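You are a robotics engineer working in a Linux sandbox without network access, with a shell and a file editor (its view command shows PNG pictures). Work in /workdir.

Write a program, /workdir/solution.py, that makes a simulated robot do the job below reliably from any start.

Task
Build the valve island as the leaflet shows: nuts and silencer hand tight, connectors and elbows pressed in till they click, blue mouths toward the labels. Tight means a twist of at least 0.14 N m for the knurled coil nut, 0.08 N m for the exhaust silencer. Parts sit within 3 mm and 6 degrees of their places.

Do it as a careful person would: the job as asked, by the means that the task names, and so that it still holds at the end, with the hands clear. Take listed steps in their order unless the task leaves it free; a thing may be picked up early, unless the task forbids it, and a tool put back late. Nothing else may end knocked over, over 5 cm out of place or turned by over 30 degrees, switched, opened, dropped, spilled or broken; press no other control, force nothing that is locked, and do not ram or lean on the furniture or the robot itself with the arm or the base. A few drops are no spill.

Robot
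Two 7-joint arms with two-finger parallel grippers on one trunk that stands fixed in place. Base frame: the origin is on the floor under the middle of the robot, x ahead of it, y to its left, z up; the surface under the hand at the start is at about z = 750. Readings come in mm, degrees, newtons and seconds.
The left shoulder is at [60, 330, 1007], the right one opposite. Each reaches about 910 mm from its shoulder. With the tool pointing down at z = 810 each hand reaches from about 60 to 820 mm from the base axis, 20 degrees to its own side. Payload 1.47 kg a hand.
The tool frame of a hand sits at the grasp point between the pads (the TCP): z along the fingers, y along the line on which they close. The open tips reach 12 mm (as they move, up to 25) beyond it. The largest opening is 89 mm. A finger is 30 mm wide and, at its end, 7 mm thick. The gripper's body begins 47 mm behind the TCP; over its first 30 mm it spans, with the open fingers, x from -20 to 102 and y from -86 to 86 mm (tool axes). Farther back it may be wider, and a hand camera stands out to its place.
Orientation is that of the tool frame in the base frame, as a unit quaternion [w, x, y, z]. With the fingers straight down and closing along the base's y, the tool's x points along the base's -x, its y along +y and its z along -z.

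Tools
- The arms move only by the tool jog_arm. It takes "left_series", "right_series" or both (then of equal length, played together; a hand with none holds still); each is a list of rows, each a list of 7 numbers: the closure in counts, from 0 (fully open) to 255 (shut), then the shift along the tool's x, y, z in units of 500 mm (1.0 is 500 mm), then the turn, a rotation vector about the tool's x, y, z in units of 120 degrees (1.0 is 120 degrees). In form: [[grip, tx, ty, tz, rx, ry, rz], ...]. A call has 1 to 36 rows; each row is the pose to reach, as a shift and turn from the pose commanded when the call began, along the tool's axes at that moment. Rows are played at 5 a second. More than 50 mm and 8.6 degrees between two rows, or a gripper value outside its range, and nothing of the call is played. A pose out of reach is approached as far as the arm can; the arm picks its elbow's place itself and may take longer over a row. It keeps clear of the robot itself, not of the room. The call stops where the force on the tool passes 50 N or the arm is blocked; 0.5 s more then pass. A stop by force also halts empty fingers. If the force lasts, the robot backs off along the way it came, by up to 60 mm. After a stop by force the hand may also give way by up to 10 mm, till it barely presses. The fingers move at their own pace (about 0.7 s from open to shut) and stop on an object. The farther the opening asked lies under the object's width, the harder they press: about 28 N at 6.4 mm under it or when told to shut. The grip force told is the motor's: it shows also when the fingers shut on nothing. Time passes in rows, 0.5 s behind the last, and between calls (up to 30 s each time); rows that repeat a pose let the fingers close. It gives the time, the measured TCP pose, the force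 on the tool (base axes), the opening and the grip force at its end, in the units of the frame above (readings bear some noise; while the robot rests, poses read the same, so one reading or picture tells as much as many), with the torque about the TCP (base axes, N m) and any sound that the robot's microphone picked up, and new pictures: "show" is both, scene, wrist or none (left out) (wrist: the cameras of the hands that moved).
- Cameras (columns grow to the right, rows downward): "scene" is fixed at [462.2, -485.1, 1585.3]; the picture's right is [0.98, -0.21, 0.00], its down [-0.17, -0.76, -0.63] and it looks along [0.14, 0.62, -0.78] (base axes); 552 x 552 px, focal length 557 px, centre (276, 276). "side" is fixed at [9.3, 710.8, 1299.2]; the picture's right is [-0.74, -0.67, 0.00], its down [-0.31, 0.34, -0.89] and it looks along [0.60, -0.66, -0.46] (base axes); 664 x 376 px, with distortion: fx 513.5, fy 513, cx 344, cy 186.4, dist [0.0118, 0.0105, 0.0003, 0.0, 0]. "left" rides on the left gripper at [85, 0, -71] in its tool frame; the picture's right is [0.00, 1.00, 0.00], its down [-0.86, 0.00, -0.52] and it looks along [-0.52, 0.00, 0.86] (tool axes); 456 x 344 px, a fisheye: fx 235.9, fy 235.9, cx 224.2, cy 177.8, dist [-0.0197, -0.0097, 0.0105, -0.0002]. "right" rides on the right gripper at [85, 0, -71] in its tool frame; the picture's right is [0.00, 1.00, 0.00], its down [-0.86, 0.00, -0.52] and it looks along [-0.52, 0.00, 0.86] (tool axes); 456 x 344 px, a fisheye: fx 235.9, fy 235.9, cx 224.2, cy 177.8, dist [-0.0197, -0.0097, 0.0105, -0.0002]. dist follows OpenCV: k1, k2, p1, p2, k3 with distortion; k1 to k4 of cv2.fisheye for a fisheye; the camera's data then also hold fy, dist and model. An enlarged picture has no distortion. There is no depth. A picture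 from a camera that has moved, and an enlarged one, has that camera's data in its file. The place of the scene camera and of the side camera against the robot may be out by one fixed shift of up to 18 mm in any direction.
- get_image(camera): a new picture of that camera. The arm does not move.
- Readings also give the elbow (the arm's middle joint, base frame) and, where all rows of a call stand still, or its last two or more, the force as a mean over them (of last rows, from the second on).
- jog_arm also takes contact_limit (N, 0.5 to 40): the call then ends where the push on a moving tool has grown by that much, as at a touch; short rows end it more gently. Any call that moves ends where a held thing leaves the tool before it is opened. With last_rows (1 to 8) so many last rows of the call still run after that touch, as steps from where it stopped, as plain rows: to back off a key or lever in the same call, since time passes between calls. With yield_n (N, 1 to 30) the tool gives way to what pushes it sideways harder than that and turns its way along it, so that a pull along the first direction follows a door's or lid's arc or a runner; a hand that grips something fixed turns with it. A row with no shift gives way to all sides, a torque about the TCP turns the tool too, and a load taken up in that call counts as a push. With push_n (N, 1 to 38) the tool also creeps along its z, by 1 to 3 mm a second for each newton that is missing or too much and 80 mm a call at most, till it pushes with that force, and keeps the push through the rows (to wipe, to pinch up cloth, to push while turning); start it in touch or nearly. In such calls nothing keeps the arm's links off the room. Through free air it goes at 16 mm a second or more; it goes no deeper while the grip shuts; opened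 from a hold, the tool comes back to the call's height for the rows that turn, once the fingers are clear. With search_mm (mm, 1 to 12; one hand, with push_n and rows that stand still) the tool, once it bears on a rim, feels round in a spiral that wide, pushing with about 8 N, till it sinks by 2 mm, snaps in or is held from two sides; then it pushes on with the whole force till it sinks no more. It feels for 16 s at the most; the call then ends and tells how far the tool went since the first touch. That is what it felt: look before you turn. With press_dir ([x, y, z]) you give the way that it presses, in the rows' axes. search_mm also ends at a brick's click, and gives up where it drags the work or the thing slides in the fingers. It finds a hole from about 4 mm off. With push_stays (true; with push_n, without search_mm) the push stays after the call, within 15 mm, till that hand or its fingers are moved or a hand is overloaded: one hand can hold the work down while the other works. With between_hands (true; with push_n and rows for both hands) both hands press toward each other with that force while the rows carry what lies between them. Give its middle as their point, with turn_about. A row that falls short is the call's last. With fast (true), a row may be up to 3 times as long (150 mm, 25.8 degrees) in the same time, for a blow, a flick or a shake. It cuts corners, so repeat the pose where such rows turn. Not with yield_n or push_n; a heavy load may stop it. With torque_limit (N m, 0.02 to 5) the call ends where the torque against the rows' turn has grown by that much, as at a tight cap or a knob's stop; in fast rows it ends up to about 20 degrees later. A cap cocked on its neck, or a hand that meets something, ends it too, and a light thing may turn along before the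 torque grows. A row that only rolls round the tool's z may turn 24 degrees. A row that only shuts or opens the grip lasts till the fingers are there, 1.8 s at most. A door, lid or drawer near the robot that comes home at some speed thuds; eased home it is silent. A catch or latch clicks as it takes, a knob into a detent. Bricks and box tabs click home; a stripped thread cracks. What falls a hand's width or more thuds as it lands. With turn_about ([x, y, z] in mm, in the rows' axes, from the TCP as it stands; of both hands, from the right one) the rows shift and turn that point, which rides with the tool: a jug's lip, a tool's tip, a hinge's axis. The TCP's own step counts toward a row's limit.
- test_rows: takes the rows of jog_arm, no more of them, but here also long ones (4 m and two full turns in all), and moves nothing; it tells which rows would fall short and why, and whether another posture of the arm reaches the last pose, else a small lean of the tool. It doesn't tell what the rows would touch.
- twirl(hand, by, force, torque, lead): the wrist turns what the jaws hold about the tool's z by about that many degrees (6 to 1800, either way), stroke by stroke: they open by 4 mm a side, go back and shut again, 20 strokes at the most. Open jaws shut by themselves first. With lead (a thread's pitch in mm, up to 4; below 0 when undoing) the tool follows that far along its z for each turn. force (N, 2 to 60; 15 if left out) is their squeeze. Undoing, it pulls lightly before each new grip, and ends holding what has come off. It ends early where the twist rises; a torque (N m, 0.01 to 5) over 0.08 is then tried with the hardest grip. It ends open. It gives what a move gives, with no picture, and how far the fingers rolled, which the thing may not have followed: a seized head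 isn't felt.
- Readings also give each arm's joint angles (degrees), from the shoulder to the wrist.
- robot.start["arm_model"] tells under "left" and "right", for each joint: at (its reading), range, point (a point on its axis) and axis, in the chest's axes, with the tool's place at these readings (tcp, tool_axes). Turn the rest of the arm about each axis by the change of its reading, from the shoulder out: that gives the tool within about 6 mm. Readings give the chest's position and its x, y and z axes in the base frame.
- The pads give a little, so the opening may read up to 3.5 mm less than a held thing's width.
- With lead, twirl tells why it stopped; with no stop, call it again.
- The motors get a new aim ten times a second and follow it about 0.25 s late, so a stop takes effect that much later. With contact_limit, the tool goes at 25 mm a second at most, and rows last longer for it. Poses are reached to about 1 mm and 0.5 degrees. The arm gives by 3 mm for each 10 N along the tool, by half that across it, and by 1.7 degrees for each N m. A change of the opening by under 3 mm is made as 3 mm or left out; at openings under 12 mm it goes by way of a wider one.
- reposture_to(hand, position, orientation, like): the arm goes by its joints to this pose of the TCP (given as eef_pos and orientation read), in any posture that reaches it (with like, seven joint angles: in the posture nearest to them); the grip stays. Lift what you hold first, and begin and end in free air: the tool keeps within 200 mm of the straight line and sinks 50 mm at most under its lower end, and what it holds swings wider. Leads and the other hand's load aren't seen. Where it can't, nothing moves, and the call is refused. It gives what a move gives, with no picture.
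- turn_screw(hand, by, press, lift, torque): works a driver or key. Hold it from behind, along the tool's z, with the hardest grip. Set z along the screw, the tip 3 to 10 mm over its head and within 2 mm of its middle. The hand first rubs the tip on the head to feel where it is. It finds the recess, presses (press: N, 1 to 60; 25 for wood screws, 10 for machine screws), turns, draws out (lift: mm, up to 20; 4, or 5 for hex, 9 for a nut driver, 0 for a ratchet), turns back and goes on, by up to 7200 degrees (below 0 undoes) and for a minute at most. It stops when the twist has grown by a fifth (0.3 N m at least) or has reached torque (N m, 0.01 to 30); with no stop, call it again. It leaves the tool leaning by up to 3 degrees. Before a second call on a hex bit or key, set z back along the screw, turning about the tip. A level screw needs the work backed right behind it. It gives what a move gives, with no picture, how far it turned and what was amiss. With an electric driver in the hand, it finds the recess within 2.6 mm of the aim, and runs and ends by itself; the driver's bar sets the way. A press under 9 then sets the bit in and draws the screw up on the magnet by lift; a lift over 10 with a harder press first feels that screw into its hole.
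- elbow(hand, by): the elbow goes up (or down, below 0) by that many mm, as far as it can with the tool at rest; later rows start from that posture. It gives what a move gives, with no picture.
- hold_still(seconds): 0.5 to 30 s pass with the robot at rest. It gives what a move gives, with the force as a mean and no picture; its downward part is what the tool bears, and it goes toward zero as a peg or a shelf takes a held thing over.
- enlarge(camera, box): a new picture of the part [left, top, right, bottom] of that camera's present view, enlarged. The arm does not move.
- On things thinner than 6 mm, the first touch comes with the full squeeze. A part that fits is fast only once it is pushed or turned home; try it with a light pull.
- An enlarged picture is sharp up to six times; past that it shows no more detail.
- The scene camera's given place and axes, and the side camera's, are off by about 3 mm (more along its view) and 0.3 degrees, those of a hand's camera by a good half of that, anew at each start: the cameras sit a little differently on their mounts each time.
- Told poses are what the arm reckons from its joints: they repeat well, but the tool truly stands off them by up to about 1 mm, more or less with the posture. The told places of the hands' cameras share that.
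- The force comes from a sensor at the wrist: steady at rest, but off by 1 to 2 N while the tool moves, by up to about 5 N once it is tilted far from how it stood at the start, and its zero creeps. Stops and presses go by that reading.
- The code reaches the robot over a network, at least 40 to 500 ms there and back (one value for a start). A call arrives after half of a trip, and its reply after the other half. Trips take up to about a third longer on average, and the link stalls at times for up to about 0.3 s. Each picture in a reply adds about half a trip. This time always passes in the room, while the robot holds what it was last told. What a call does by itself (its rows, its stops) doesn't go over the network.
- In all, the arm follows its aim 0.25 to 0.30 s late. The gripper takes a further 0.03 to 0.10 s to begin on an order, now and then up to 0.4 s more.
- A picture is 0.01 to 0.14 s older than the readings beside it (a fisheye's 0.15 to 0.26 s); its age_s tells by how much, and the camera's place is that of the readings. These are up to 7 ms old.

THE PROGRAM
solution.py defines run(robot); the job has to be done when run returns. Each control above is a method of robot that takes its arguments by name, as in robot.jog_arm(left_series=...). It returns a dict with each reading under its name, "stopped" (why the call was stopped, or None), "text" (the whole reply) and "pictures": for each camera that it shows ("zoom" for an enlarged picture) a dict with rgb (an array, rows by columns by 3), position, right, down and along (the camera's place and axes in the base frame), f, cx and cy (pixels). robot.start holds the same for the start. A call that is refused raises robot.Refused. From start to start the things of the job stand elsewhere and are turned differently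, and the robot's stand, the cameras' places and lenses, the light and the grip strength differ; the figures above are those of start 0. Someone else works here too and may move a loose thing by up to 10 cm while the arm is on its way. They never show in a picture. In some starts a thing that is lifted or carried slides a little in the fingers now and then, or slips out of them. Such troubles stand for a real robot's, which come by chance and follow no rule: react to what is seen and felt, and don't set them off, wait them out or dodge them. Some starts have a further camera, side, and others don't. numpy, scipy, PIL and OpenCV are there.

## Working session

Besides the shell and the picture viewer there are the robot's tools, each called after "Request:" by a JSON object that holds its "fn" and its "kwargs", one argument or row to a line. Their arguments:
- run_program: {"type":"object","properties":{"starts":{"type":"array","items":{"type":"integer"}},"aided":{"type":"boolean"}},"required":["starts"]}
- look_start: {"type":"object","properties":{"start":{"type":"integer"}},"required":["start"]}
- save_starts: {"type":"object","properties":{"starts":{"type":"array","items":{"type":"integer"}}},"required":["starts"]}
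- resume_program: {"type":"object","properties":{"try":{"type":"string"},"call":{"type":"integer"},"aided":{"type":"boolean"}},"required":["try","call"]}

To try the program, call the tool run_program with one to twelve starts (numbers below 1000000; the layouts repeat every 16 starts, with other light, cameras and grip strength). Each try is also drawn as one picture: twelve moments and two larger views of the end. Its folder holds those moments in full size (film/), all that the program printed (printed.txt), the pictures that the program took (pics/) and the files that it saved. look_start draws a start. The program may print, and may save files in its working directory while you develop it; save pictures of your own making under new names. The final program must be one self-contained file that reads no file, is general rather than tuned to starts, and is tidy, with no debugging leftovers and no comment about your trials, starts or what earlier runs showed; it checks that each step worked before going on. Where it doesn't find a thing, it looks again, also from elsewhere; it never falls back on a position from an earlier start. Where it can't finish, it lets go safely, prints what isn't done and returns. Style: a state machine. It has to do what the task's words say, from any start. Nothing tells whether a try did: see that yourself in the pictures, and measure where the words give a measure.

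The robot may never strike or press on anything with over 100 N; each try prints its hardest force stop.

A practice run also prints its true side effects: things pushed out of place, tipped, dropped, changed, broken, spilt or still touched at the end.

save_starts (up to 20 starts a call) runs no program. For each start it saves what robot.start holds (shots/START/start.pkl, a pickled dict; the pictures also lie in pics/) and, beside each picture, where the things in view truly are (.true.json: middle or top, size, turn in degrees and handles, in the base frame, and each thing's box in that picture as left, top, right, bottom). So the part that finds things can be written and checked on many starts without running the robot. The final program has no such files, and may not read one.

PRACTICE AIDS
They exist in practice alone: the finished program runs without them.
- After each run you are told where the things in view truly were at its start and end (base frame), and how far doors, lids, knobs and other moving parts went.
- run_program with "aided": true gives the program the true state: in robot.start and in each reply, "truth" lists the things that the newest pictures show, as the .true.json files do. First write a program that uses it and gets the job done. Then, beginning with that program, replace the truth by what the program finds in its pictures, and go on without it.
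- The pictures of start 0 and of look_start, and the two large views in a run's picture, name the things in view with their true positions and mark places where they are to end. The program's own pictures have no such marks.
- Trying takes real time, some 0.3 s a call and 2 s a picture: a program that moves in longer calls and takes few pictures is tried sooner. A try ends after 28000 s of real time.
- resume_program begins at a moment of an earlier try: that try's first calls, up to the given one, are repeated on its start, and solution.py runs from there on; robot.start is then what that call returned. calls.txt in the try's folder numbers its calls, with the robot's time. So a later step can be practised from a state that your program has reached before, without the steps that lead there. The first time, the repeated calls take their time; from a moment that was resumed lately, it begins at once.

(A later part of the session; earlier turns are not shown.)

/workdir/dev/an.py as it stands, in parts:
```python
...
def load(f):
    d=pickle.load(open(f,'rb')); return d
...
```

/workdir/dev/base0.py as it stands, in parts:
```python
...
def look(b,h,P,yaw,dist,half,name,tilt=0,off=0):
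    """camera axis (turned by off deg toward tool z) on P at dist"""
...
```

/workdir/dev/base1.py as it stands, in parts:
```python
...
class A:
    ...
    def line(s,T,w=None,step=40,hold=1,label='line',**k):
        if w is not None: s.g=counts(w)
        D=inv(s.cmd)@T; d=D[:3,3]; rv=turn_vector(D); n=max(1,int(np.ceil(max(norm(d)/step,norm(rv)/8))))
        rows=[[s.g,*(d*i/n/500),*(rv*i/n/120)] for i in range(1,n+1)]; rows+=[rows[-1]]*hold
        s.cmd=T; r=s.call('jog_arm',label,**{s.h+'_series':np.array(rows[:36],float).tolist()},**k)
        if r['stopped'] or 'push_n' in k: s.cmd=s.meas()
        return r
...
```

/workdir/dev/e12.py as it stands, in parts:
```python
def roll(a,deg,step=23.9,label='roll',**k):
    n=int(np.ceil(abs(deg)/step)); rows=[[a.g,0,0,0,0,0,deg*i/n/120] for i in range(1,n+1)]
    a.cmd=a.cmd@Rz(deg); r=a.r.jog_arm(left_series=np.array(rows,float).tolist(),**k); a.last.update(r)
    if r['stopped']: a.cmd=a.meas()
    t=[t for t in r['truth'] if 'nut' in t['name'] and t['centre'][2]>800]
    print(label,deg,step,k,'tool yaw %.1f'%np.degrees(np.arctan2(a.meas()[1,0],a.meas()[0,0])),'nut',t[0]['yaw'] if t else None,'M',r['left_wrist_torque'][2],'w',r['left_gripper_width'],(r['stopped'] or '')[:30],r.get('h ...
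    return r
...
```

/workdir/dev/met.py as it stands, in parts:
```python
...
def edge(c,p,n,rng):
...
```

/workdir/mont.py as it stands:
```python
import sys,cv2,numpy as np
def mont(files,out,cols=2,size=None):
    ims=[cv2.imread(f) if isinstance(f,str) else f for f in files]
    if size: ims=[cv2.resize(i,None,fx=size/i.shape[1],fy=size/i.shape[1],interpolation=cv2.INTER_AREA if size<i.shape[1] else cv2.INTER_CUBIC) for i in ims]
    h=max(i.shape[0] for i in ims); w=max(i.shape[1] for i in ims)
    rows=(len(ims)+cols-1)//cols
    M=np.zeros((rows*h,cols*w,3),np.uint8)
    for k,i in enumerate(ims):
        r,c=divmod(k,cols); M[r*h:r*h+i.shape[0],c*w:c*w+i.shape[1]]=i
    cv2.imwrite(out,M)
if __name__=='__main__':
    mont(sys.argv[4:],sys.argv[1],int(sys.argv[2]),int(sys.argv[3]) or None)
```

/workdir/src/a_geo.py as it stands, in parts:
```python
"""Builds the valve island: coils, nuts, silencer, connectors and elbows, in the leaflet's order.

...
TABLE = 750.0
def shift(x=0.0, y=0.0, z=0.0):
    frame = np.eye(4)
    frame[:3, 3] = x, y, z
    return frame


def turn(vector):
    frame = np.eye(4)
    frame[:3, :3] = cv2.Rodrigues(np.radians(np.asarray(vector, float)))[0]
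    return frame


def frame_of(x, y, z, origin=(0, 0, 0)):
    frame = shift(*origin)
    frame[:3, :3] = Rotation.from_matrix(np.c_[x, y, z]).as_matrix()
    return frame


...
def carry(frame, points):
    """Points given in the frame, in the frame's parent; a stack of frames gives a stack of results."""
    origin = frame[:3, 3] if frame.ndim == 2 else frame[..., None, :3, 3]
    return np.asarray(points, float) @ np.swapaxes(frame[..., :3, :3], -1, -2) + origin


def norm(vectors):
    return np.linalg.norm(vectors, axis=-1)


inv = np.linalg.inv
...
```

View /workdir/tmp/m.png

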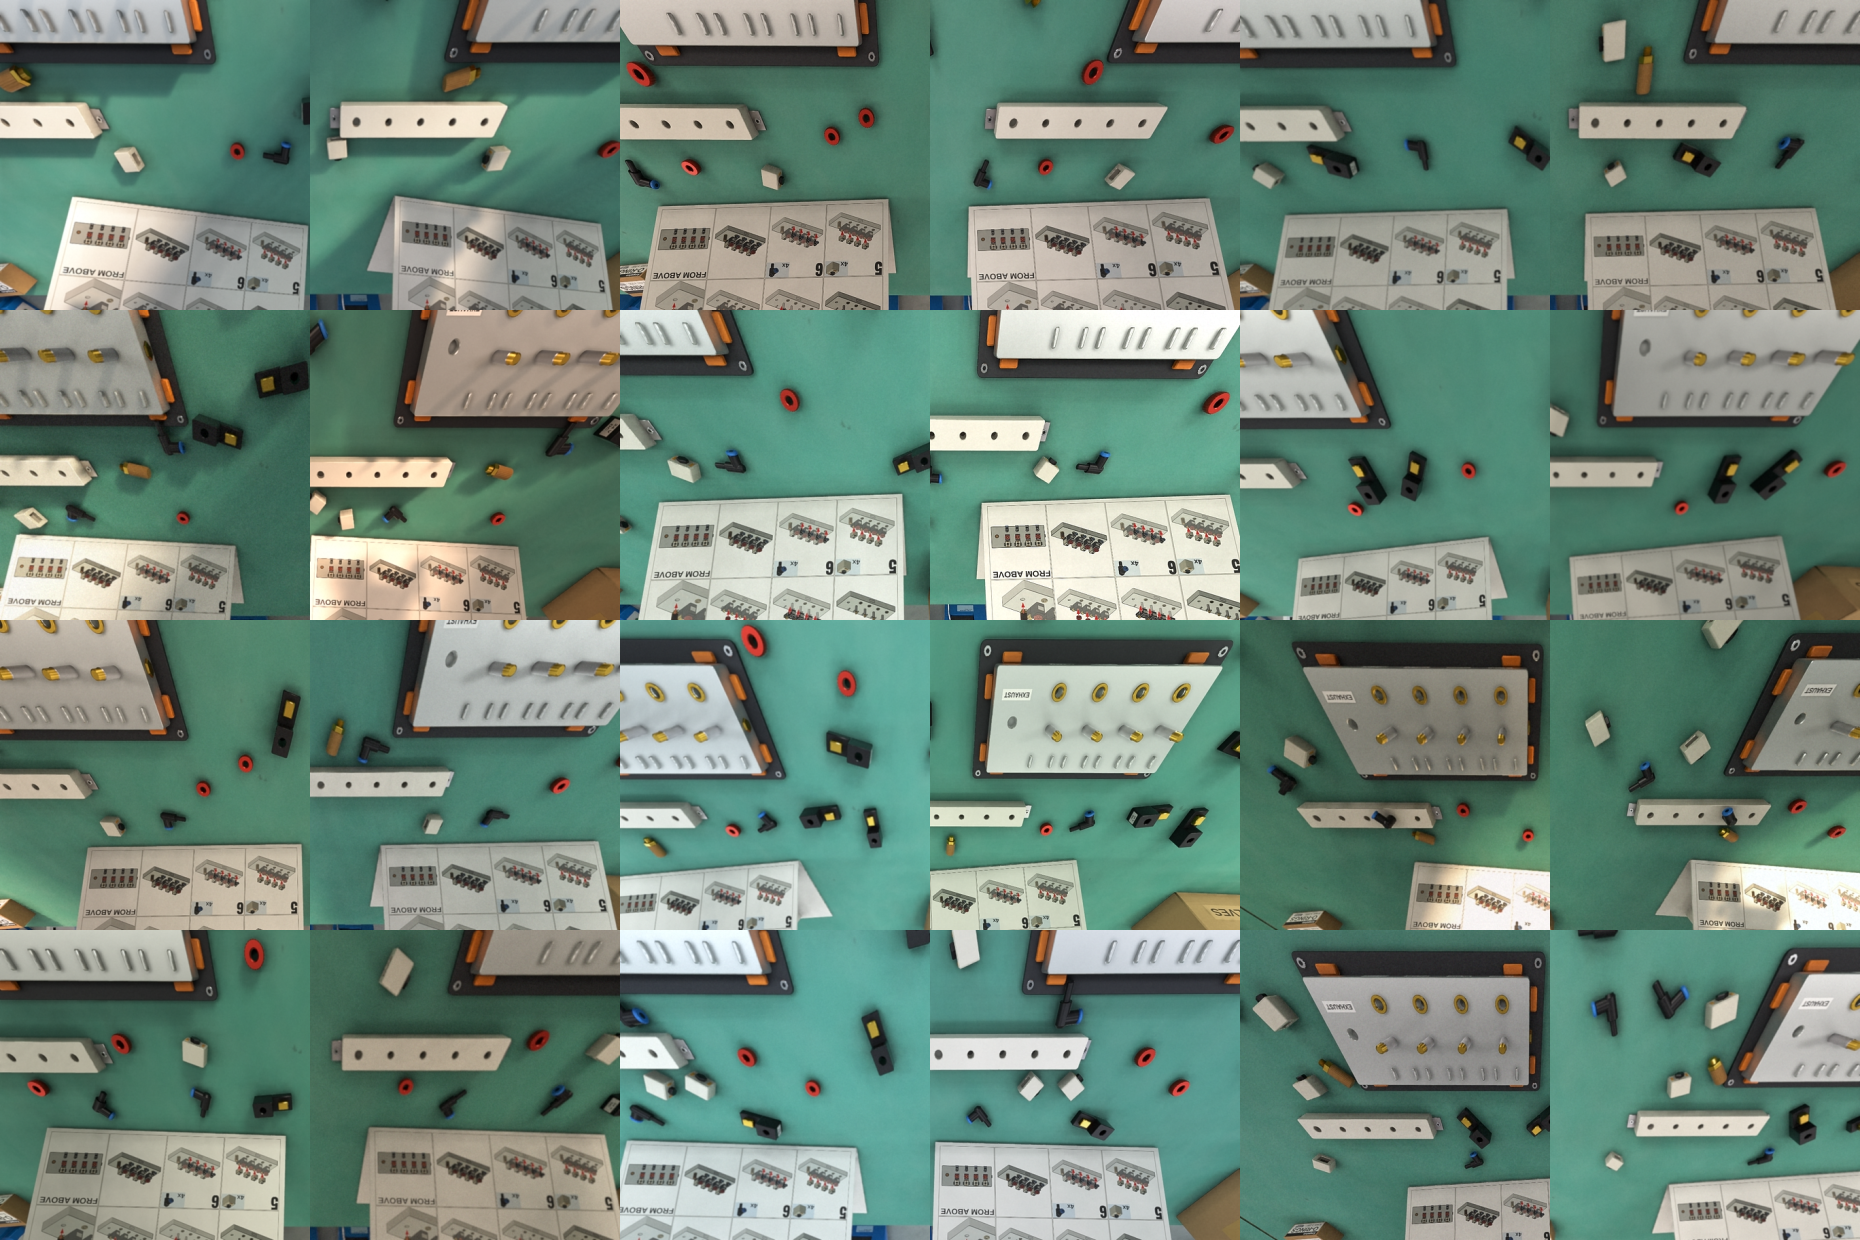

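```bash
cd /workdir; python3 - <<'E'
import pickle,cv2,numpy as np
from mont import mont
def rect(p,z,x0,x1,y0,y1,s):
    ys,xs=np.meshgrid(np.arange(y1,y0,-s),np.arange(x1,x0,-s)); P=np.dstack([xs,ys,xs*0+z])-p['position']
    u=(P@p['right'])/(P@p['along'])*p['f']+p['cx']-.5; v=(P@p['down'])/(P@p['along'])*p['f']+p['cy']-.5
    return cv2.remap(p['rgb'][...,::-1].copy(),u.astype('f4'),v.astype('f4'),cv2.INTER_CUBIC)
D=pickle.load(open('runs/025_start11/data.pkl','rb'))
ims=[rect(D[14]['pic'],768,540,720,-160,160,.4),rect(D[14]['pic'],782,540,720,-160,160,.4)]
st=pickle.load(open('shots/0/start.pkl','rb'))
mont(ims,'tmp/m.png',2)
# leaflet corners in start 0 scene
p=st['pictures']['scene']
def ray(u,v): return p['along']+p['right']*(u-p['cx'])/p['f']+p['down']*(v-p['cy'])/p['f']
def onz(u,v,z): d=ray(u,v); return p['position']+d*(z-p['position'][2])/d[2]
a,b,c=onz(360,167,750),onz(450,333,750),onz(546,312,750); print(a,b,c,np.linalg.norm(a-b),np.linalg.norm(b-c))
for z in(950,975,1000,1025): print(z,onz(446,57,z)-a)
E
```

```text
[866.30086255 452.98457064 750.        ] [883.34225677 -15.94045739 750.        ] [1074.24683486  -10.92132535  750.        ] 469.2345799651098 190.9705464766472
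950 [197.11354118  84.2274308  200.        ]
975 [173.45486009  43.99793286 225.        ]
1000 [149.79617901   3.76843493 250.        ]
1025 [126.13749792 -36.461063   275.        ]
```

View /workdir/tmp/m.png

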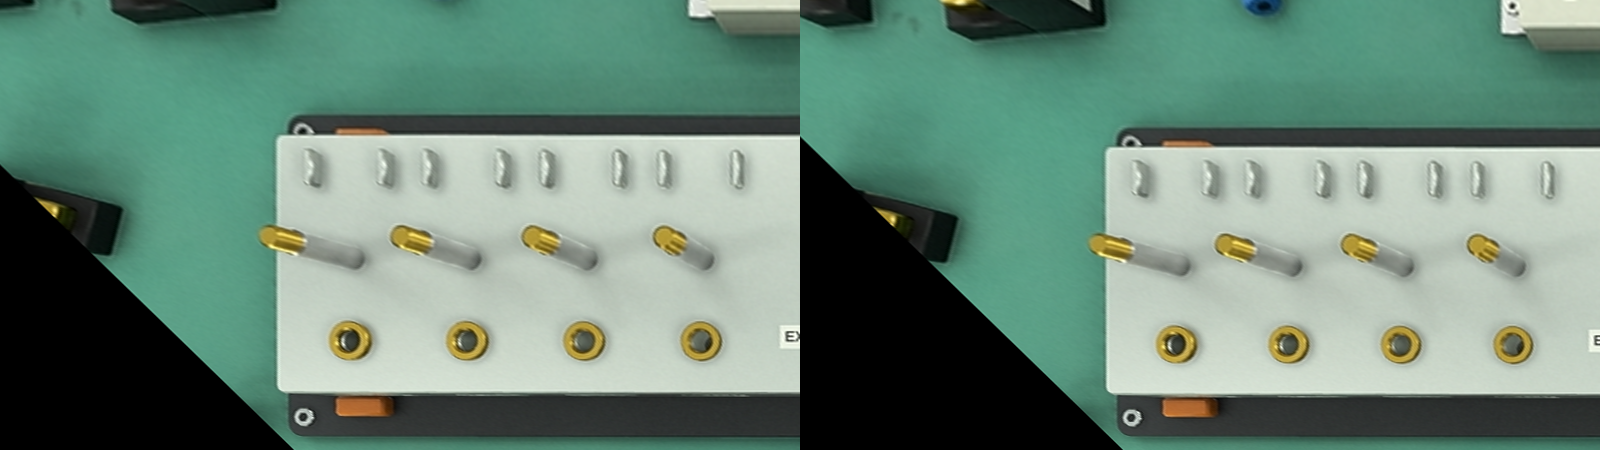

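```bash
cd /workdir; cat > src/b_shapes.py <<'E'


# ------------------------------------------------------------------------------------------ shapes

COLOURS = ("table", "black", "white", "red", "blue", "yellow", "brown", "any")
GREEN, BLACK, WHITE, RED, BLUE, YELLOW, BROWN, ANY = range(len(COLOURS))


@dataclass(eq=False)
class Solid:
    """A convex piece of a thing. Its look is a colour, and a further word where it has an edge of its own."""
    look: str
    points: np.ndarray
    planes: np.ndarray = None

    def __post_init__(self):
        if self.planes is None:
            self.planes = np.unique(ConvexHull(self.points).equations.round(5), axis=0)
        self.colour = COLOURS.index(self.look.split()[0])
        self.middle = (self.points.min(0) + self.points.max(0)) / 2
        self.radius = norm(self.points - self.middle).max()


def block(look, x, y, z, bevel=0.0):
    corners = np.array(list(product(x, y, z)), float)
    inward = np.sign(corners.mean(0) - corners) * bevel
    return Solid(look, np.unique(np.concatenate([corners + inward * (1 - axis) for axis in (X, Y, Z)]), axis=0))


def rod(look, profile, at=(0, 0, 0), axis=2, sides=20, phase=0.0):
    """A round or many-sided piece from (radius, height) pairs."""
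    angle = np.radians(phase + np.arange(sides) * 360 / sides)
    rings = [np.c_[radius * np.cos(angle), radius * np.sin(angle), np.full(sides, height)] for radius, height in profile]
    return Solid(look, np.roll(np.concatenate(rings), axis + 1, 1) + at)


def disc(look, radius, x, y, z):
    return rod(look, [(radius, z - 0.05), (radius, z + 0.05)], (x, y, 0))


def placed(solids, pose):
    return [Solid(solid.look, carry(pose, solid.points), solid.planes @ inv(pose)) for solid in solids]


def cast(solids, origins, directions):
    """The index of the first solid that each ray meets (-1 for none), and how far along the ray."""
    origins = np.broadcast_to(origins, directions.shape)
    directions = directions / norm(directions)[:, None]
    first, far = np.full(len(directions), -1), np.full(len(directions), np.inf)
    square, ahead = (origins ** 2).sum(1), (origins * directions).sum(1)
    for index, solid in enumerate(solids):
        middle, normals = solid.middle, solid.planes[:, :3].T
        miss = square - 2 * origins @ middle + middle @ middle - (directions @ middle - ahead) ** 2
        rays = np.flatnonzero(miss < solid.radius ** 2)
        if len(rays):
            rate = directions[rays] @ normals + 1e-12
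            cross = -(origins[rays] @ normals + solid.planes[:, 3]) / rate
            enter, leave = np.where(rate < 0, cross, 0).max(1), np.where(rate > 0, cross, np.inf).min(1)
            hit = (enter < leave) & (enter < far[rays])
            first[rays[hit]], far[rays[hit]] = index, enter[hit]
    return first, far


PITCH = 45.0
PLATE_TOP, STRIP_TOP = TABLE + 32, TABLE + 22
EXHAUST = (181, -6)
STRIP_HOLES = {"elbow": (0, 42, 84, 126), "silencer": (167.5,)}

# The manifold's origin is at the foot of the first stem; x runs toward the exhaust, y away from the labels.
MANIFOLD = [block("white", (-30, 206), (-52, 48), (-26, 0), 0.5), disc("white exhaust", 5.8, *EXHAUST, 0)]
for station in PITCH * np.arange(4):
    MANIFOLD += [rod("white", [(4.3, 0), (4.3, 30)], (station, 0, 0)),
                 rod("yellow", [(4, 30), (4, 37.2), (3.2, 38)], (station, 0, 0)),
                 rod("yellow", [(7.5, 0), (7.5, 2.7), (7.2, 3)], (station, -32, 0)),
                 disc("any port", 4.2, station, -32, 3)]
FIXTURE = [block("black", (-47, 223), (-69, 65), (-32, -26), 1)]
FIXTURE += [block("brown", x, y, (-26, -14)) for x, y in product([(-20, 0), (176, 196)], [(-60, -53), (49, 56)])]
FIXTURE += [block("brown", x, y, (-26, -14)) for x, y in product([(-38, -31), (207, 214)], [(-42, -22), (18, 38)])]

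# The strip's origin is at the mouth of its first small hole.
STRIP = [block("white", (-21, 189), (-17, 17), (-22, 0), 1), block("any", (-37, 205), (-11, 11), (-22, -17))]
STRIP += [disc("black", 4.3, x, 0, 0) for x in STRIP_HOLES["elbow"]] + [disc("any hole", 5.2, 167.5, 0, 0)]


def leaflet_solids(width):
    """The leaflet is a tent; its origin is at the middle of its front foot line."""
    return [Solid("any", np.array([(x, y, z) for x, z in ((0, 0), (150, 255), (230, 0)) for y in (-width / 2, width / 2)]))]


@dataclass(eq=False)
class Kind:
    """A kind of loose part. Its z axis points up where it is fitted."""
    name: str
    solids: list
    rests: list
    period: float = 360.0

    def __post_init__(self):
        self.points = np.concatenate([solid.points for solid in self.solids])
        self.middle = (self.points.min(0) + self.points.max(0)) / 2
        self.radius = norm(self.points - self.middle).max()
        self.colours = sorted({solid.colour for solid in self.solids} - {ANY})

    def resting(self, up):
        """The pose with this side up, its middle over the origin and its lowest point at height zero."""
        side = X if abs(up[0]) < 0.5 else Z
        pose = inv(frame_of(side, np.cross(up, side), up)) @ shift(*-self.middle)
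        return shift(z=-carry(pose, self.points)[:, 2].min()) @ pose


COIL = Kind("coil", [block("black", (-11, 11), (-15, 15), (0, 30), 0.8),
                     block("black", (-11, 11), (14, 45), (0, 12), 0.8),
                     block("yellow", (-4.5, 4.5), (24.5, 37.5), (11, 21), 0.6),
                     block("white", (-8.5, 8.5), (-15.05, -14.9), (9, 21)),
                     disc("black bore", 5.5, 0, 0, 30)], [Z, X, -X, Y, -Z])
NUT = Kind("nut", [rod("red", [(10, 0), (10.5, 0.5), (10.5, 12.5), (10, 13)]),
                   rod("any", [(4.8, -0.05), (4.8, 13.05)])], [Z, X], 0)
CONNECTOR = Kind("connector", [block("white", (-11, 11), (-13.5, 13.5), (0, 22.5), 1.2),
                               rod("black", [(6.4, 22), (6.4, 27)], sides=6),
                               block("yellow", (-3.5, 3.5), (-11.3, -8.7), (22.4, 22.6)),
                               block("yellow", (-3.5, 3.5), (8.7, 11.3), (22.4, 22.6))], [Z, X, Y, -Z], 180)
ELBOW = Kind("elbow", [rod("black", [(3.1, 0), (3.9, 0.8), (3.9, 16)]),
                       rod("black", [(6.75, 16), (6.75, 37.5), (4.5, 40)]),
                       rod("black", [(6.5, -18), (6.5, 0)], (0, 0, 32), axis=1),
                       rod("blue", [(6.2, -22), (7, -21), (7, -19), (6.2, -18)], (0, 0, 32), axis=1),
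                       rod("any", [(4, -22.05), (4, -21.9)], (0, 0, 32), axis=1)], [X, -X, Y])
SILENCER = Kind("silencer", [rod("yellow thread", [(4, 0), (4.8, 0.8), (4.8, 7.3)]),
                             rod("yellow", [(8.1, 7.3), (8.1, 12.8)]),
                             rod("brown", [(8, 12.8), (8, 37), (6.5, 39)])], [X, -Z], 0)
KINDS = (COIL, NUT, SILENCER, CONNECTOR, ELBOW)


@dataclass(eq=False)
class Part:
    kind: Kind
    pose: np.ndarray

    @property
    def middle(self):
        return carry(self.pose, self.kind.middle)

    @property
    def solids(self):
        return placed(self.kind.solids, self.pose)


def finger_tip(opening):
    """How far the finger tips stand out beyond the tool point."""
    return np.sqrt(55 ** 2 - (opening / 2 - 9) ** 2) - 30.04


def finger_boxes(opening):
    """The pad, rib, knuckle and link of both fingers, as x, y and z ranges in the tool's frame."""
    pad, tip = opening / 2, finger_tip(opening)
    boxes = [((-16, 16), (pad, pad + 7), (tip - 39, tip)),
             ((-8, 8), (pad + 7, pad + 13.5), (tip - 39, tip - 8.5)),
             ((-15, 15), (pad - 1, pad + 19), (tip - 58, tip - 39)),
             ((-15, 15), (pad, 53 + 0.74 * pad), (-62, tip - 48))]
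    return boxes + [(x, (-y[1], -y[0]), z) for x, y, z in boxes]


HAND_BOXES = [((-21, 27), (-52, 52), (-160, -45)), ((-40, 40), (-58, 58), (-190, -150)),
              ((70, 106), (-13, 13), (-94, -64)), ((27, 80), (-10, 10), (-125, -85)),
              ((-53, -21), (-20, 20), (-115, -79))]
E
cat > dev/vis0.py <<'E'
import sys,pickle,glob,time
sys.path.insert(0,'/workdir')
from mont import mont
import os
for f in sorted(glob.glob('/workdir/src/*.py')): exec(compile(open(f).read(),f,'exec'))
np.set_printoptions(precision=2,suppress=True,linewidth=170)
E
python3 - <<'E'
exec(open('/workdir/dev/vis0.py').read())
# colour statistics at known places
import collections
S=collections.defaultdict(list)
def pr(p,P):
    d=np.atleast_2d(P)-p['position']; return np.c_[(d@p['right'])/(d@p['along'])*p['f']+p['cx']-.5,(d@p['down'])/(d@p['along'])*p['f']+p['cy']-.5]
for s in [0,2,4,5,7,8,9,10,11,12,13,14]:
    D=pickle.load(open(f'/workdir/runs/025_start{s}/data.pkl','rb')); row=[]
    for d in D:
        im=cv2.GaussianBlur(d['pic']['rgb'].astype('f4'),(0,0),.8); L=np.log(im+8)
        g=(L[...,1]-L[...,0]>.15)&(L[...,1]-L[...,2]>-.05)
        if g.mean()>.2 and d['name'] in('s1a','s2b','m180'): row.append(np.median(im[g],0).astype(int).tolist())
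    print(s,row)
E
```

```text
0 [[72, 120, 106], [74, 124, 109], [76, 127, 112], [86, 142, 126], [86, 145, 127], [85, 142, 124]]
2 [[78, 131, 115], [62, 108, 98], [85, 141, 122], [86, 142, 121], [68, 114, 101], [79, 130, 110]]
4 [[80, 127, 106], [76, 123, 102], [69, 110, 92], [91, 144, 128], [75, 123, 106], [71, 117, 102]]
5 [[67, 115, 99], [76, 131, 113], [67, 115, 99], [84, 139, 118], [65, 109, 92], [73, 121, 102]]
7 [[73, 122, 102], [62, 105, 88], [63, 106, 89], [92, 136, 105], [69, 104, 83], [69, 102, 81]]
8 [[82, 142, 124], [87, 151, 132], [78, 139, 120], [106, 177, 153], [91, 154, 131], [99, 168, 144]]
9 [[83, 140, 121], [89, 150, 128], [74, 128, 110], [76, 128, 108], [65, 109, 92], [61, 105, 89]]
10 [[81, 129, 106], [84, 134, 109], [85, 135, 111], [76, 129, 114], [70, 120, 106], [72, 126, 109]]
11 [[86, 154, 141], [107, 186, 169], [89, 159, 145], [87, 154, 130], [82, 147, 124], [83, 148, 125]]
12 [[57, 94, 76], [67, 106, 86], [53, 88, 72], [70, 122, 100], [65, 112, 92], [61, 104, 86]]
13 [[67, 113, 94], [81, 138, 113], [61, 103, 85], [74, 118, 95], [60, 96, 78], [54, 87, 70]]
14 [[85, 151, 141], [96, 171, 160], [83, 151, 140], [95, 165, 155], [83, 145, 136], [88, 153, 143]]
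```

```bash
cd /workdir; cat > src/c_vision.py <<'E'


# ------------------------------------------------------------------------------------------ vision

# For each colour: log red/green, log blue/green and log brightness against the table, then their spreads.
PALETTE = np.array([[0.0, 0.0, 0.0, 0.08, 0.07, 0.35],
                    [0.35, 0.1, -1.0, 0.18, 0.13, 0.3],
                    [0.47, 0.1, 0.5, 0.1, 0.1, 0.4],
                    [1.6, 0.1, -0.2, 0.4, 0.2, 0.4],
                    [-0.3, 0.7, -0.2, 0.3, 0.25, 0.4],
                    [0.65, -0.9, 0.0, 0.15, 0.3, 0.5],
                    [0.95, -0.5, 0.0, 0.2, 0.25, 0.4]], np.float32)


class View:
    """An undistorted picture of a hand's camera, with the likelihood of each colour in it."""

    def __init__(self, picture, tool, opening, camera):
        self.told = frame_of(picture["right"], picture["down"], picture["along"], picture["position"])
        self.tool, self.camera = tool, camera
        self.focal, self.centre = picture["f"], np.array([picture["cx"], picture["cy"]]) - 0.5
        self.size = np.array(picture["rgb"].shape[1::-1])
        self.rgb = cv2.GaussianBlur(picture["rgb"].astype(np.float32), (0, 0), 0.8)
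        self.gripper = placed([block("any", *box) for box in finger_boxes(opening) + HAND_BOXES[:1]], tool)
        self.colours = self.classify()

    def features(self):
        red, green, blue = np.moveaxis(np.log(self.rgb + 8), 2, 0)
        features = np.dstack([red - green, blue - green, np.log(self.rgb.mean(2) + 8)])
        table = (abs(features[..., :2] - self.camera.table[:2]) < 0.16).all(2) & (features[..., 2] > 4)
        if table.mean() > 0.15:
            self.camera.table = np.median(features[table], axis=0)
        return features - self.camera.table

    def classify(self):
        features = self.features()
        likelihood = np.dstack([(1 + (((features - row[:3]) / row[3:]) ** 2).sum(2) / 6) ** -4.5 / row[3:].prod()
                                for row in PALETTE])
        return likelihood / likelihood.sum(2, keepdims=True)

    def frame(self, correction=None):
        correction = self.camera.correction if correction is None else correction
        return self.tool @ correction @ inv(self.tool) @ self.told

    @property
    def eye(self):
        return self.frame()[:3, 3]

    def project(self, points, correction=None):
        local = carry(inv(self.frame(correction)), points)
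        return local[..., :2] / np.maximum(local[..., 2:], 1) * self.focal + self.centre

    def rays(self, pixels):
        return np.c_[(pixels - self.centre) / self.focal, np.ones(len(pixels))] @ self.frame()[:3, :3].T

    def inside(self, pixels, margin=0):
        return ((pixels >= margin) & (pixels <= self.size - 1 - margin)).all(-1)

    def shows(self, points):
        """Which of the points are in the picture and not behind the gripper."""
        first, far = cast(self.gripper, self.eye, points - self.eye)
        return self.inside(self.project(points)) & (far > norm(points - self.eye))


def sample(image, pixels):
    """The image's values at a table of pixels."""
    pixels = pixels.astype(np.float32)
    return np.dstack([cv2.remap(np.ascontiguousarray(image[..., k:k + 4]), pixels[..., 0], pixels[..., 1],
                                cv2.INTER_LINEAR, borderMode=cv2.BORDER_REPLICATE)
                      for k in range(0, image.shape[2], 4)])


def colours_met(solids, origins, directions):
    """The colour that each ray meets (the table's where it meets nothing), and how far along the ray."""
    first, far = cast(solids, origins, directions)
    return np.array([solid.colour for solid in solids] + [GREEN])[first], far


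def gains(seen, expected):
    """For each colour, how much better than the expected one it explains what is seen."""
    seen = np.concatenate([seen, np.zeros_like(seen[..., :1])], -1)
    explained = np.take_along_axis(seen, expected[..., None], -1)
    gain = seen + 0.25 * (1 - seen[..., [GREEN]]) * (expected == GREEN)[..., None] - explained - 0.1
    gain[expected == ANY] = gain[..., ANY] = gain[..., GREEN] = 0
    return gain.astype(np.float32)


def grid(centre, half, step):
    steps = np.arange(-int(half / step), int(half / step) + 1) * step
    return np.stack(np.meshgrid(steps, steps, [0], indexing="ij"), -1)[:, :, 0] + centre


def best_match(solids, poses, eye, gain, points, half):
    """Slides each pose's look over a level grid of gains; gives the best pose, its gain and its area."""
    step, centre = points[1, 0, 0] - points[0, 0, 0], points[len(points) // 2, points.shape[1] // 2]
    window = grid(centre, half, step)
    back = inv(np.array(poses))
    eyes = carry(back, [eye])
    directions = carry(back, window.reshape(-1, 3)) - eyes
    looks = colours_met(solids, np.broadcast_to(eyes, directions.shape).reshape(-1, 3), directions.reshape(-1, 3))[0]
    colours = sorted({solid.colour for solid in solids} - {ANY})
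    best = None
    for pose, look in zip(poses, looks.reshape(len(poses), *window.shape[:2])):
        score = sum(cv2.matchTemplate(np.ascontiguousarray(gain[..., colour]), (look == colour).astype(np.float32),
                                      cv2.TM_CCORR) for colour in colours) * step ** 2
        if best is None or score.max() > best[1]:
            move = (np.array(np.unravel_index(score.argmax(), score.shape)) - np.array(score.shape) // 2) * step
            best = shift(*move) @ pose, score.max(), np.isin(look, colours).sum() * step ** 2
    return best


def outline(view, solids, others, spacing=4):
    """Points on the visible outlines of the solids, with the outward normal in the picture and the colour."""
    points, normals, owners = [], [], []
    for index, solid in enumerate(solids):
        pixels = view.project(solid.points)
        hull = cv2.convexHull(pixels.astype(np.float32), returnPoints=False)[:, 0]
        if solid.colour == ANY or len(hull) < 3:
            continue
        hull = np.r_[hull, hull[0]]
        sides = np.diff(pixels[hull], axis=0)
        ends = np.r_[0, np.cumsum(norm(sides))]
        stops = np.arange(spacing / 2, min(ends[-1], 4000), spacing)
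        side = np.searchsorted(ends, stops) - 1
        points.append(np.stack([np.interp(stops, ends, values) for values in solid.points[hull].T], 1))
        normals.append(sides[side, ::-1] * (1, -1) / norm(sides[side])[:, None])
        owners.append(np.full(len(stops), index))
    points, normals, owners = np.concatenate(points), np.concatenate(normals), np.concatenate(owners)
    pixels = view.project(points)
    scene = solids + others + view.gripper
    looks = np.array([solid.look for solid in scene] + ["table"])
    within, beside, beyond = (cast(scene, view.eye, view.rays(pixels + normals * offset))[0] for offset in (-1, 1.5, 5))
    fingers = range(len(scene) - len(view.gripper), len(scene))
    keep = ((within == owners) & (looks[beside] != looks[owners]) & (looks[beyond] == looks[beside])
            & ~np.isin(beside, fingers) & view.inside(pixels, 5))
    colours = np.array([solid.colour for solid in scene] + [GREEN])
    return points[keep], normals[keep], colours[owners[keep]], colours[beside[keep]]


def find_edges(view, pixels, normals, inner, outer, reach):
    """How far along each normal the picture has the edge, and how clear it is (0 to 1)."""
    offsets = np.arange(-reach - 3, reach + 3.1, 0.5)
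    lines = pixels[:, None] + normals[:, None] * offsets[:, None]
    along = normals[:, None, ::-1] * (1, -1)
    profile = sum(sample(view.rgb, lines + along * aside) for aside in (-1.5, 0, 1.5)) / 3
    slope = norm(profile[:, 2:] - profile[:, :-2])[:, 5:-5]
    rows, offsets = np.arange(len(pixels)), offsets[6:-6]
    share = sample(view.colours, lines)[rows, :, inner]
    agrees = np.where((inner == outer)[:, None], 1, 0.15 + share[:, :-12] * (1 - share[:, 12:]))
    peak = (slope[:, 1:-1] >= slope[:, :-2]) & (slope[:, 1:-1] >= slope[:, 2:])
    merit = np.sqrt(slope[:, 1:-1]) * peak * (agrees * np.exp(-0.5 * (offsets / reach) ** 2))[:, 1:-1]
    best = merit.argmax(1) + 1
    before, at, after = slope[rows, best - 1], slope[rows, best], slope[rows, best + 1]
    fine = np.clip(0.5 * (before - after) / np.minimum(before - 2 * at + after, -1e-6), -1, 1)
    return offsets[best] + 0.5 * fine, np.minimum(merit.max(1) / 2, 1)


def nudge(values):
    return shift(*values[:3]) @ turn(values[3:])


def fit(solids, pose, views, others, spread, about=None, reaches=(4, 2.5, 1.5, 1), camera_spread=(0,) * 6):
    """Moves the pose until the solids' outlines lie on the pictures' edges.

    The spreads tell how far it may be off along and around the axes of the frame `about`; with a camera
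    spread the camera's correction is fitted too. Gives the pose and the share of outline that found its edge.
    """
    about = shift(*pose[:3, 3]) if about is None else about
    spread = np.r_[spread, camera_spread]
    free = np.flatnonzero(spread)
    values, correction = np.zeros(12), views[0].camera.correction

    def moved(values):
        return about @ nudge(values[:6]) @ inv(about) @ pose

    def misses(values, marks):
        corrected = correction @ nudge(values[6:]) if any(camera_spread) else None
        return np.concatenate([((view.project(carry(moved(values), points), corrected) - edges) * normals).sum(1) * scale
                               for view, points, edges, normals, scale in marks])

    for reach in reaches:
        marks, clarity = [], []
        for view in views:
            points, normals, inner, outer = outline(view, placed(solids, moved(values)), others)
            if len(points) > 5:
                pixels = view.project(points)
                scale = carry(inv(view.frame()), points)[:, 2] / view.focal
                offsets, clear = find_edges(view, pixels, normals, inner, outer, max(3, round(reach / scale.mean())))
                marks.append((view, carry(inv(moved(values)), points), pixels + normals * offsets[:, None], normals, scale))
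                clarity.append(clear)
        if not marks:
            return moved(values), 0.0
        clarity = np.concatenate(clarity)
        tolerance = max(0.25, reach / 4)
        miss = misses(values, marks)
        slopes = np.stack([(misses(values + 0.01 * np.eye(12)[k], marks) - miss) / 0.01 for k in free], 1)
        change = np.zeros(len(free))
        for _ in range(8):
            weight = clarity / (tolerance ** 2 + (miss + slopes @ change) ** 2) * min(1, 60 * len(marks) / len(miss))
            stiffness = 1 / (spread[free] ** 2 + 0.25 * (values[free] + change) ** 2)
            change = -np.linalg.solve((slopes.T * weight) @ slopes + np.diag(stiffness),
                                      (slopes.T * weight) @ miss + stiffness * values[free])
        values[free] += change
        if any(camera_spread):
            views[0].camera.correction = correction @ nudge(values[6:])
    pixel = np.concatenate([mark[4] for mark in marks])
    return moved(values), float(np.mean(clarity * (abs(miss + slopes @ change) < np.maximum(0.6, 1.2 * pixel))))
E
cat > dev/t1.py <<'E'
exec(open('/workdir/dev/vis0.py').read())
class Cam:
    def __init__(s): s.table=np.array([-.46,-.14,4.7],'f4'); s.correction=np.eye(4)
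def views(s):
    D=pickle.load(open(f'/workdir/runs/025_start{s}/data.pkl','rb')); cams={'left':Cam(),'right':Cam()}
    V=[View(d['pic'],d['tool'],88.9,cams[d['hand']]) for d in D]
    for v,d in zip(V,D): v.name=d['hand']+d['name']; v.truth=d['truth']; v.raw=d['pic']['rgb']
    return V
PAL=np.array([[0,110,0],[0,0,0],[255,255,255],[0,0,255],[255,0,0],[0,255,255],[30,90,160]],'f4')
def show(v): return (v.colours@PAL).astype('u1')
def draw(v,solids,others=[],im=None,col=(255,0,255)):
    im=v.raw[...,::-1].copy() if im is None else im
    p=outline(v,solids,others,3)[0]
    for q in v.project(p): cv2.circle(im,tuple((q*16).round().astype(int)),8,col,-1,cv2.LINE_AA,4)
    return im
if __name__=='__main__':
    ims=[]
    for s in [2,7,10,12,13,8]:
        V=views(s); ims+=[V[4].raw[...,::-1],show(V[4]),V[14].raw[...,::-1],show(V[14])]
    mont(ims,'/workdir/tmp/m.png',6,310)
E
python3 dev/t1.py
```

```text
(no output)
```

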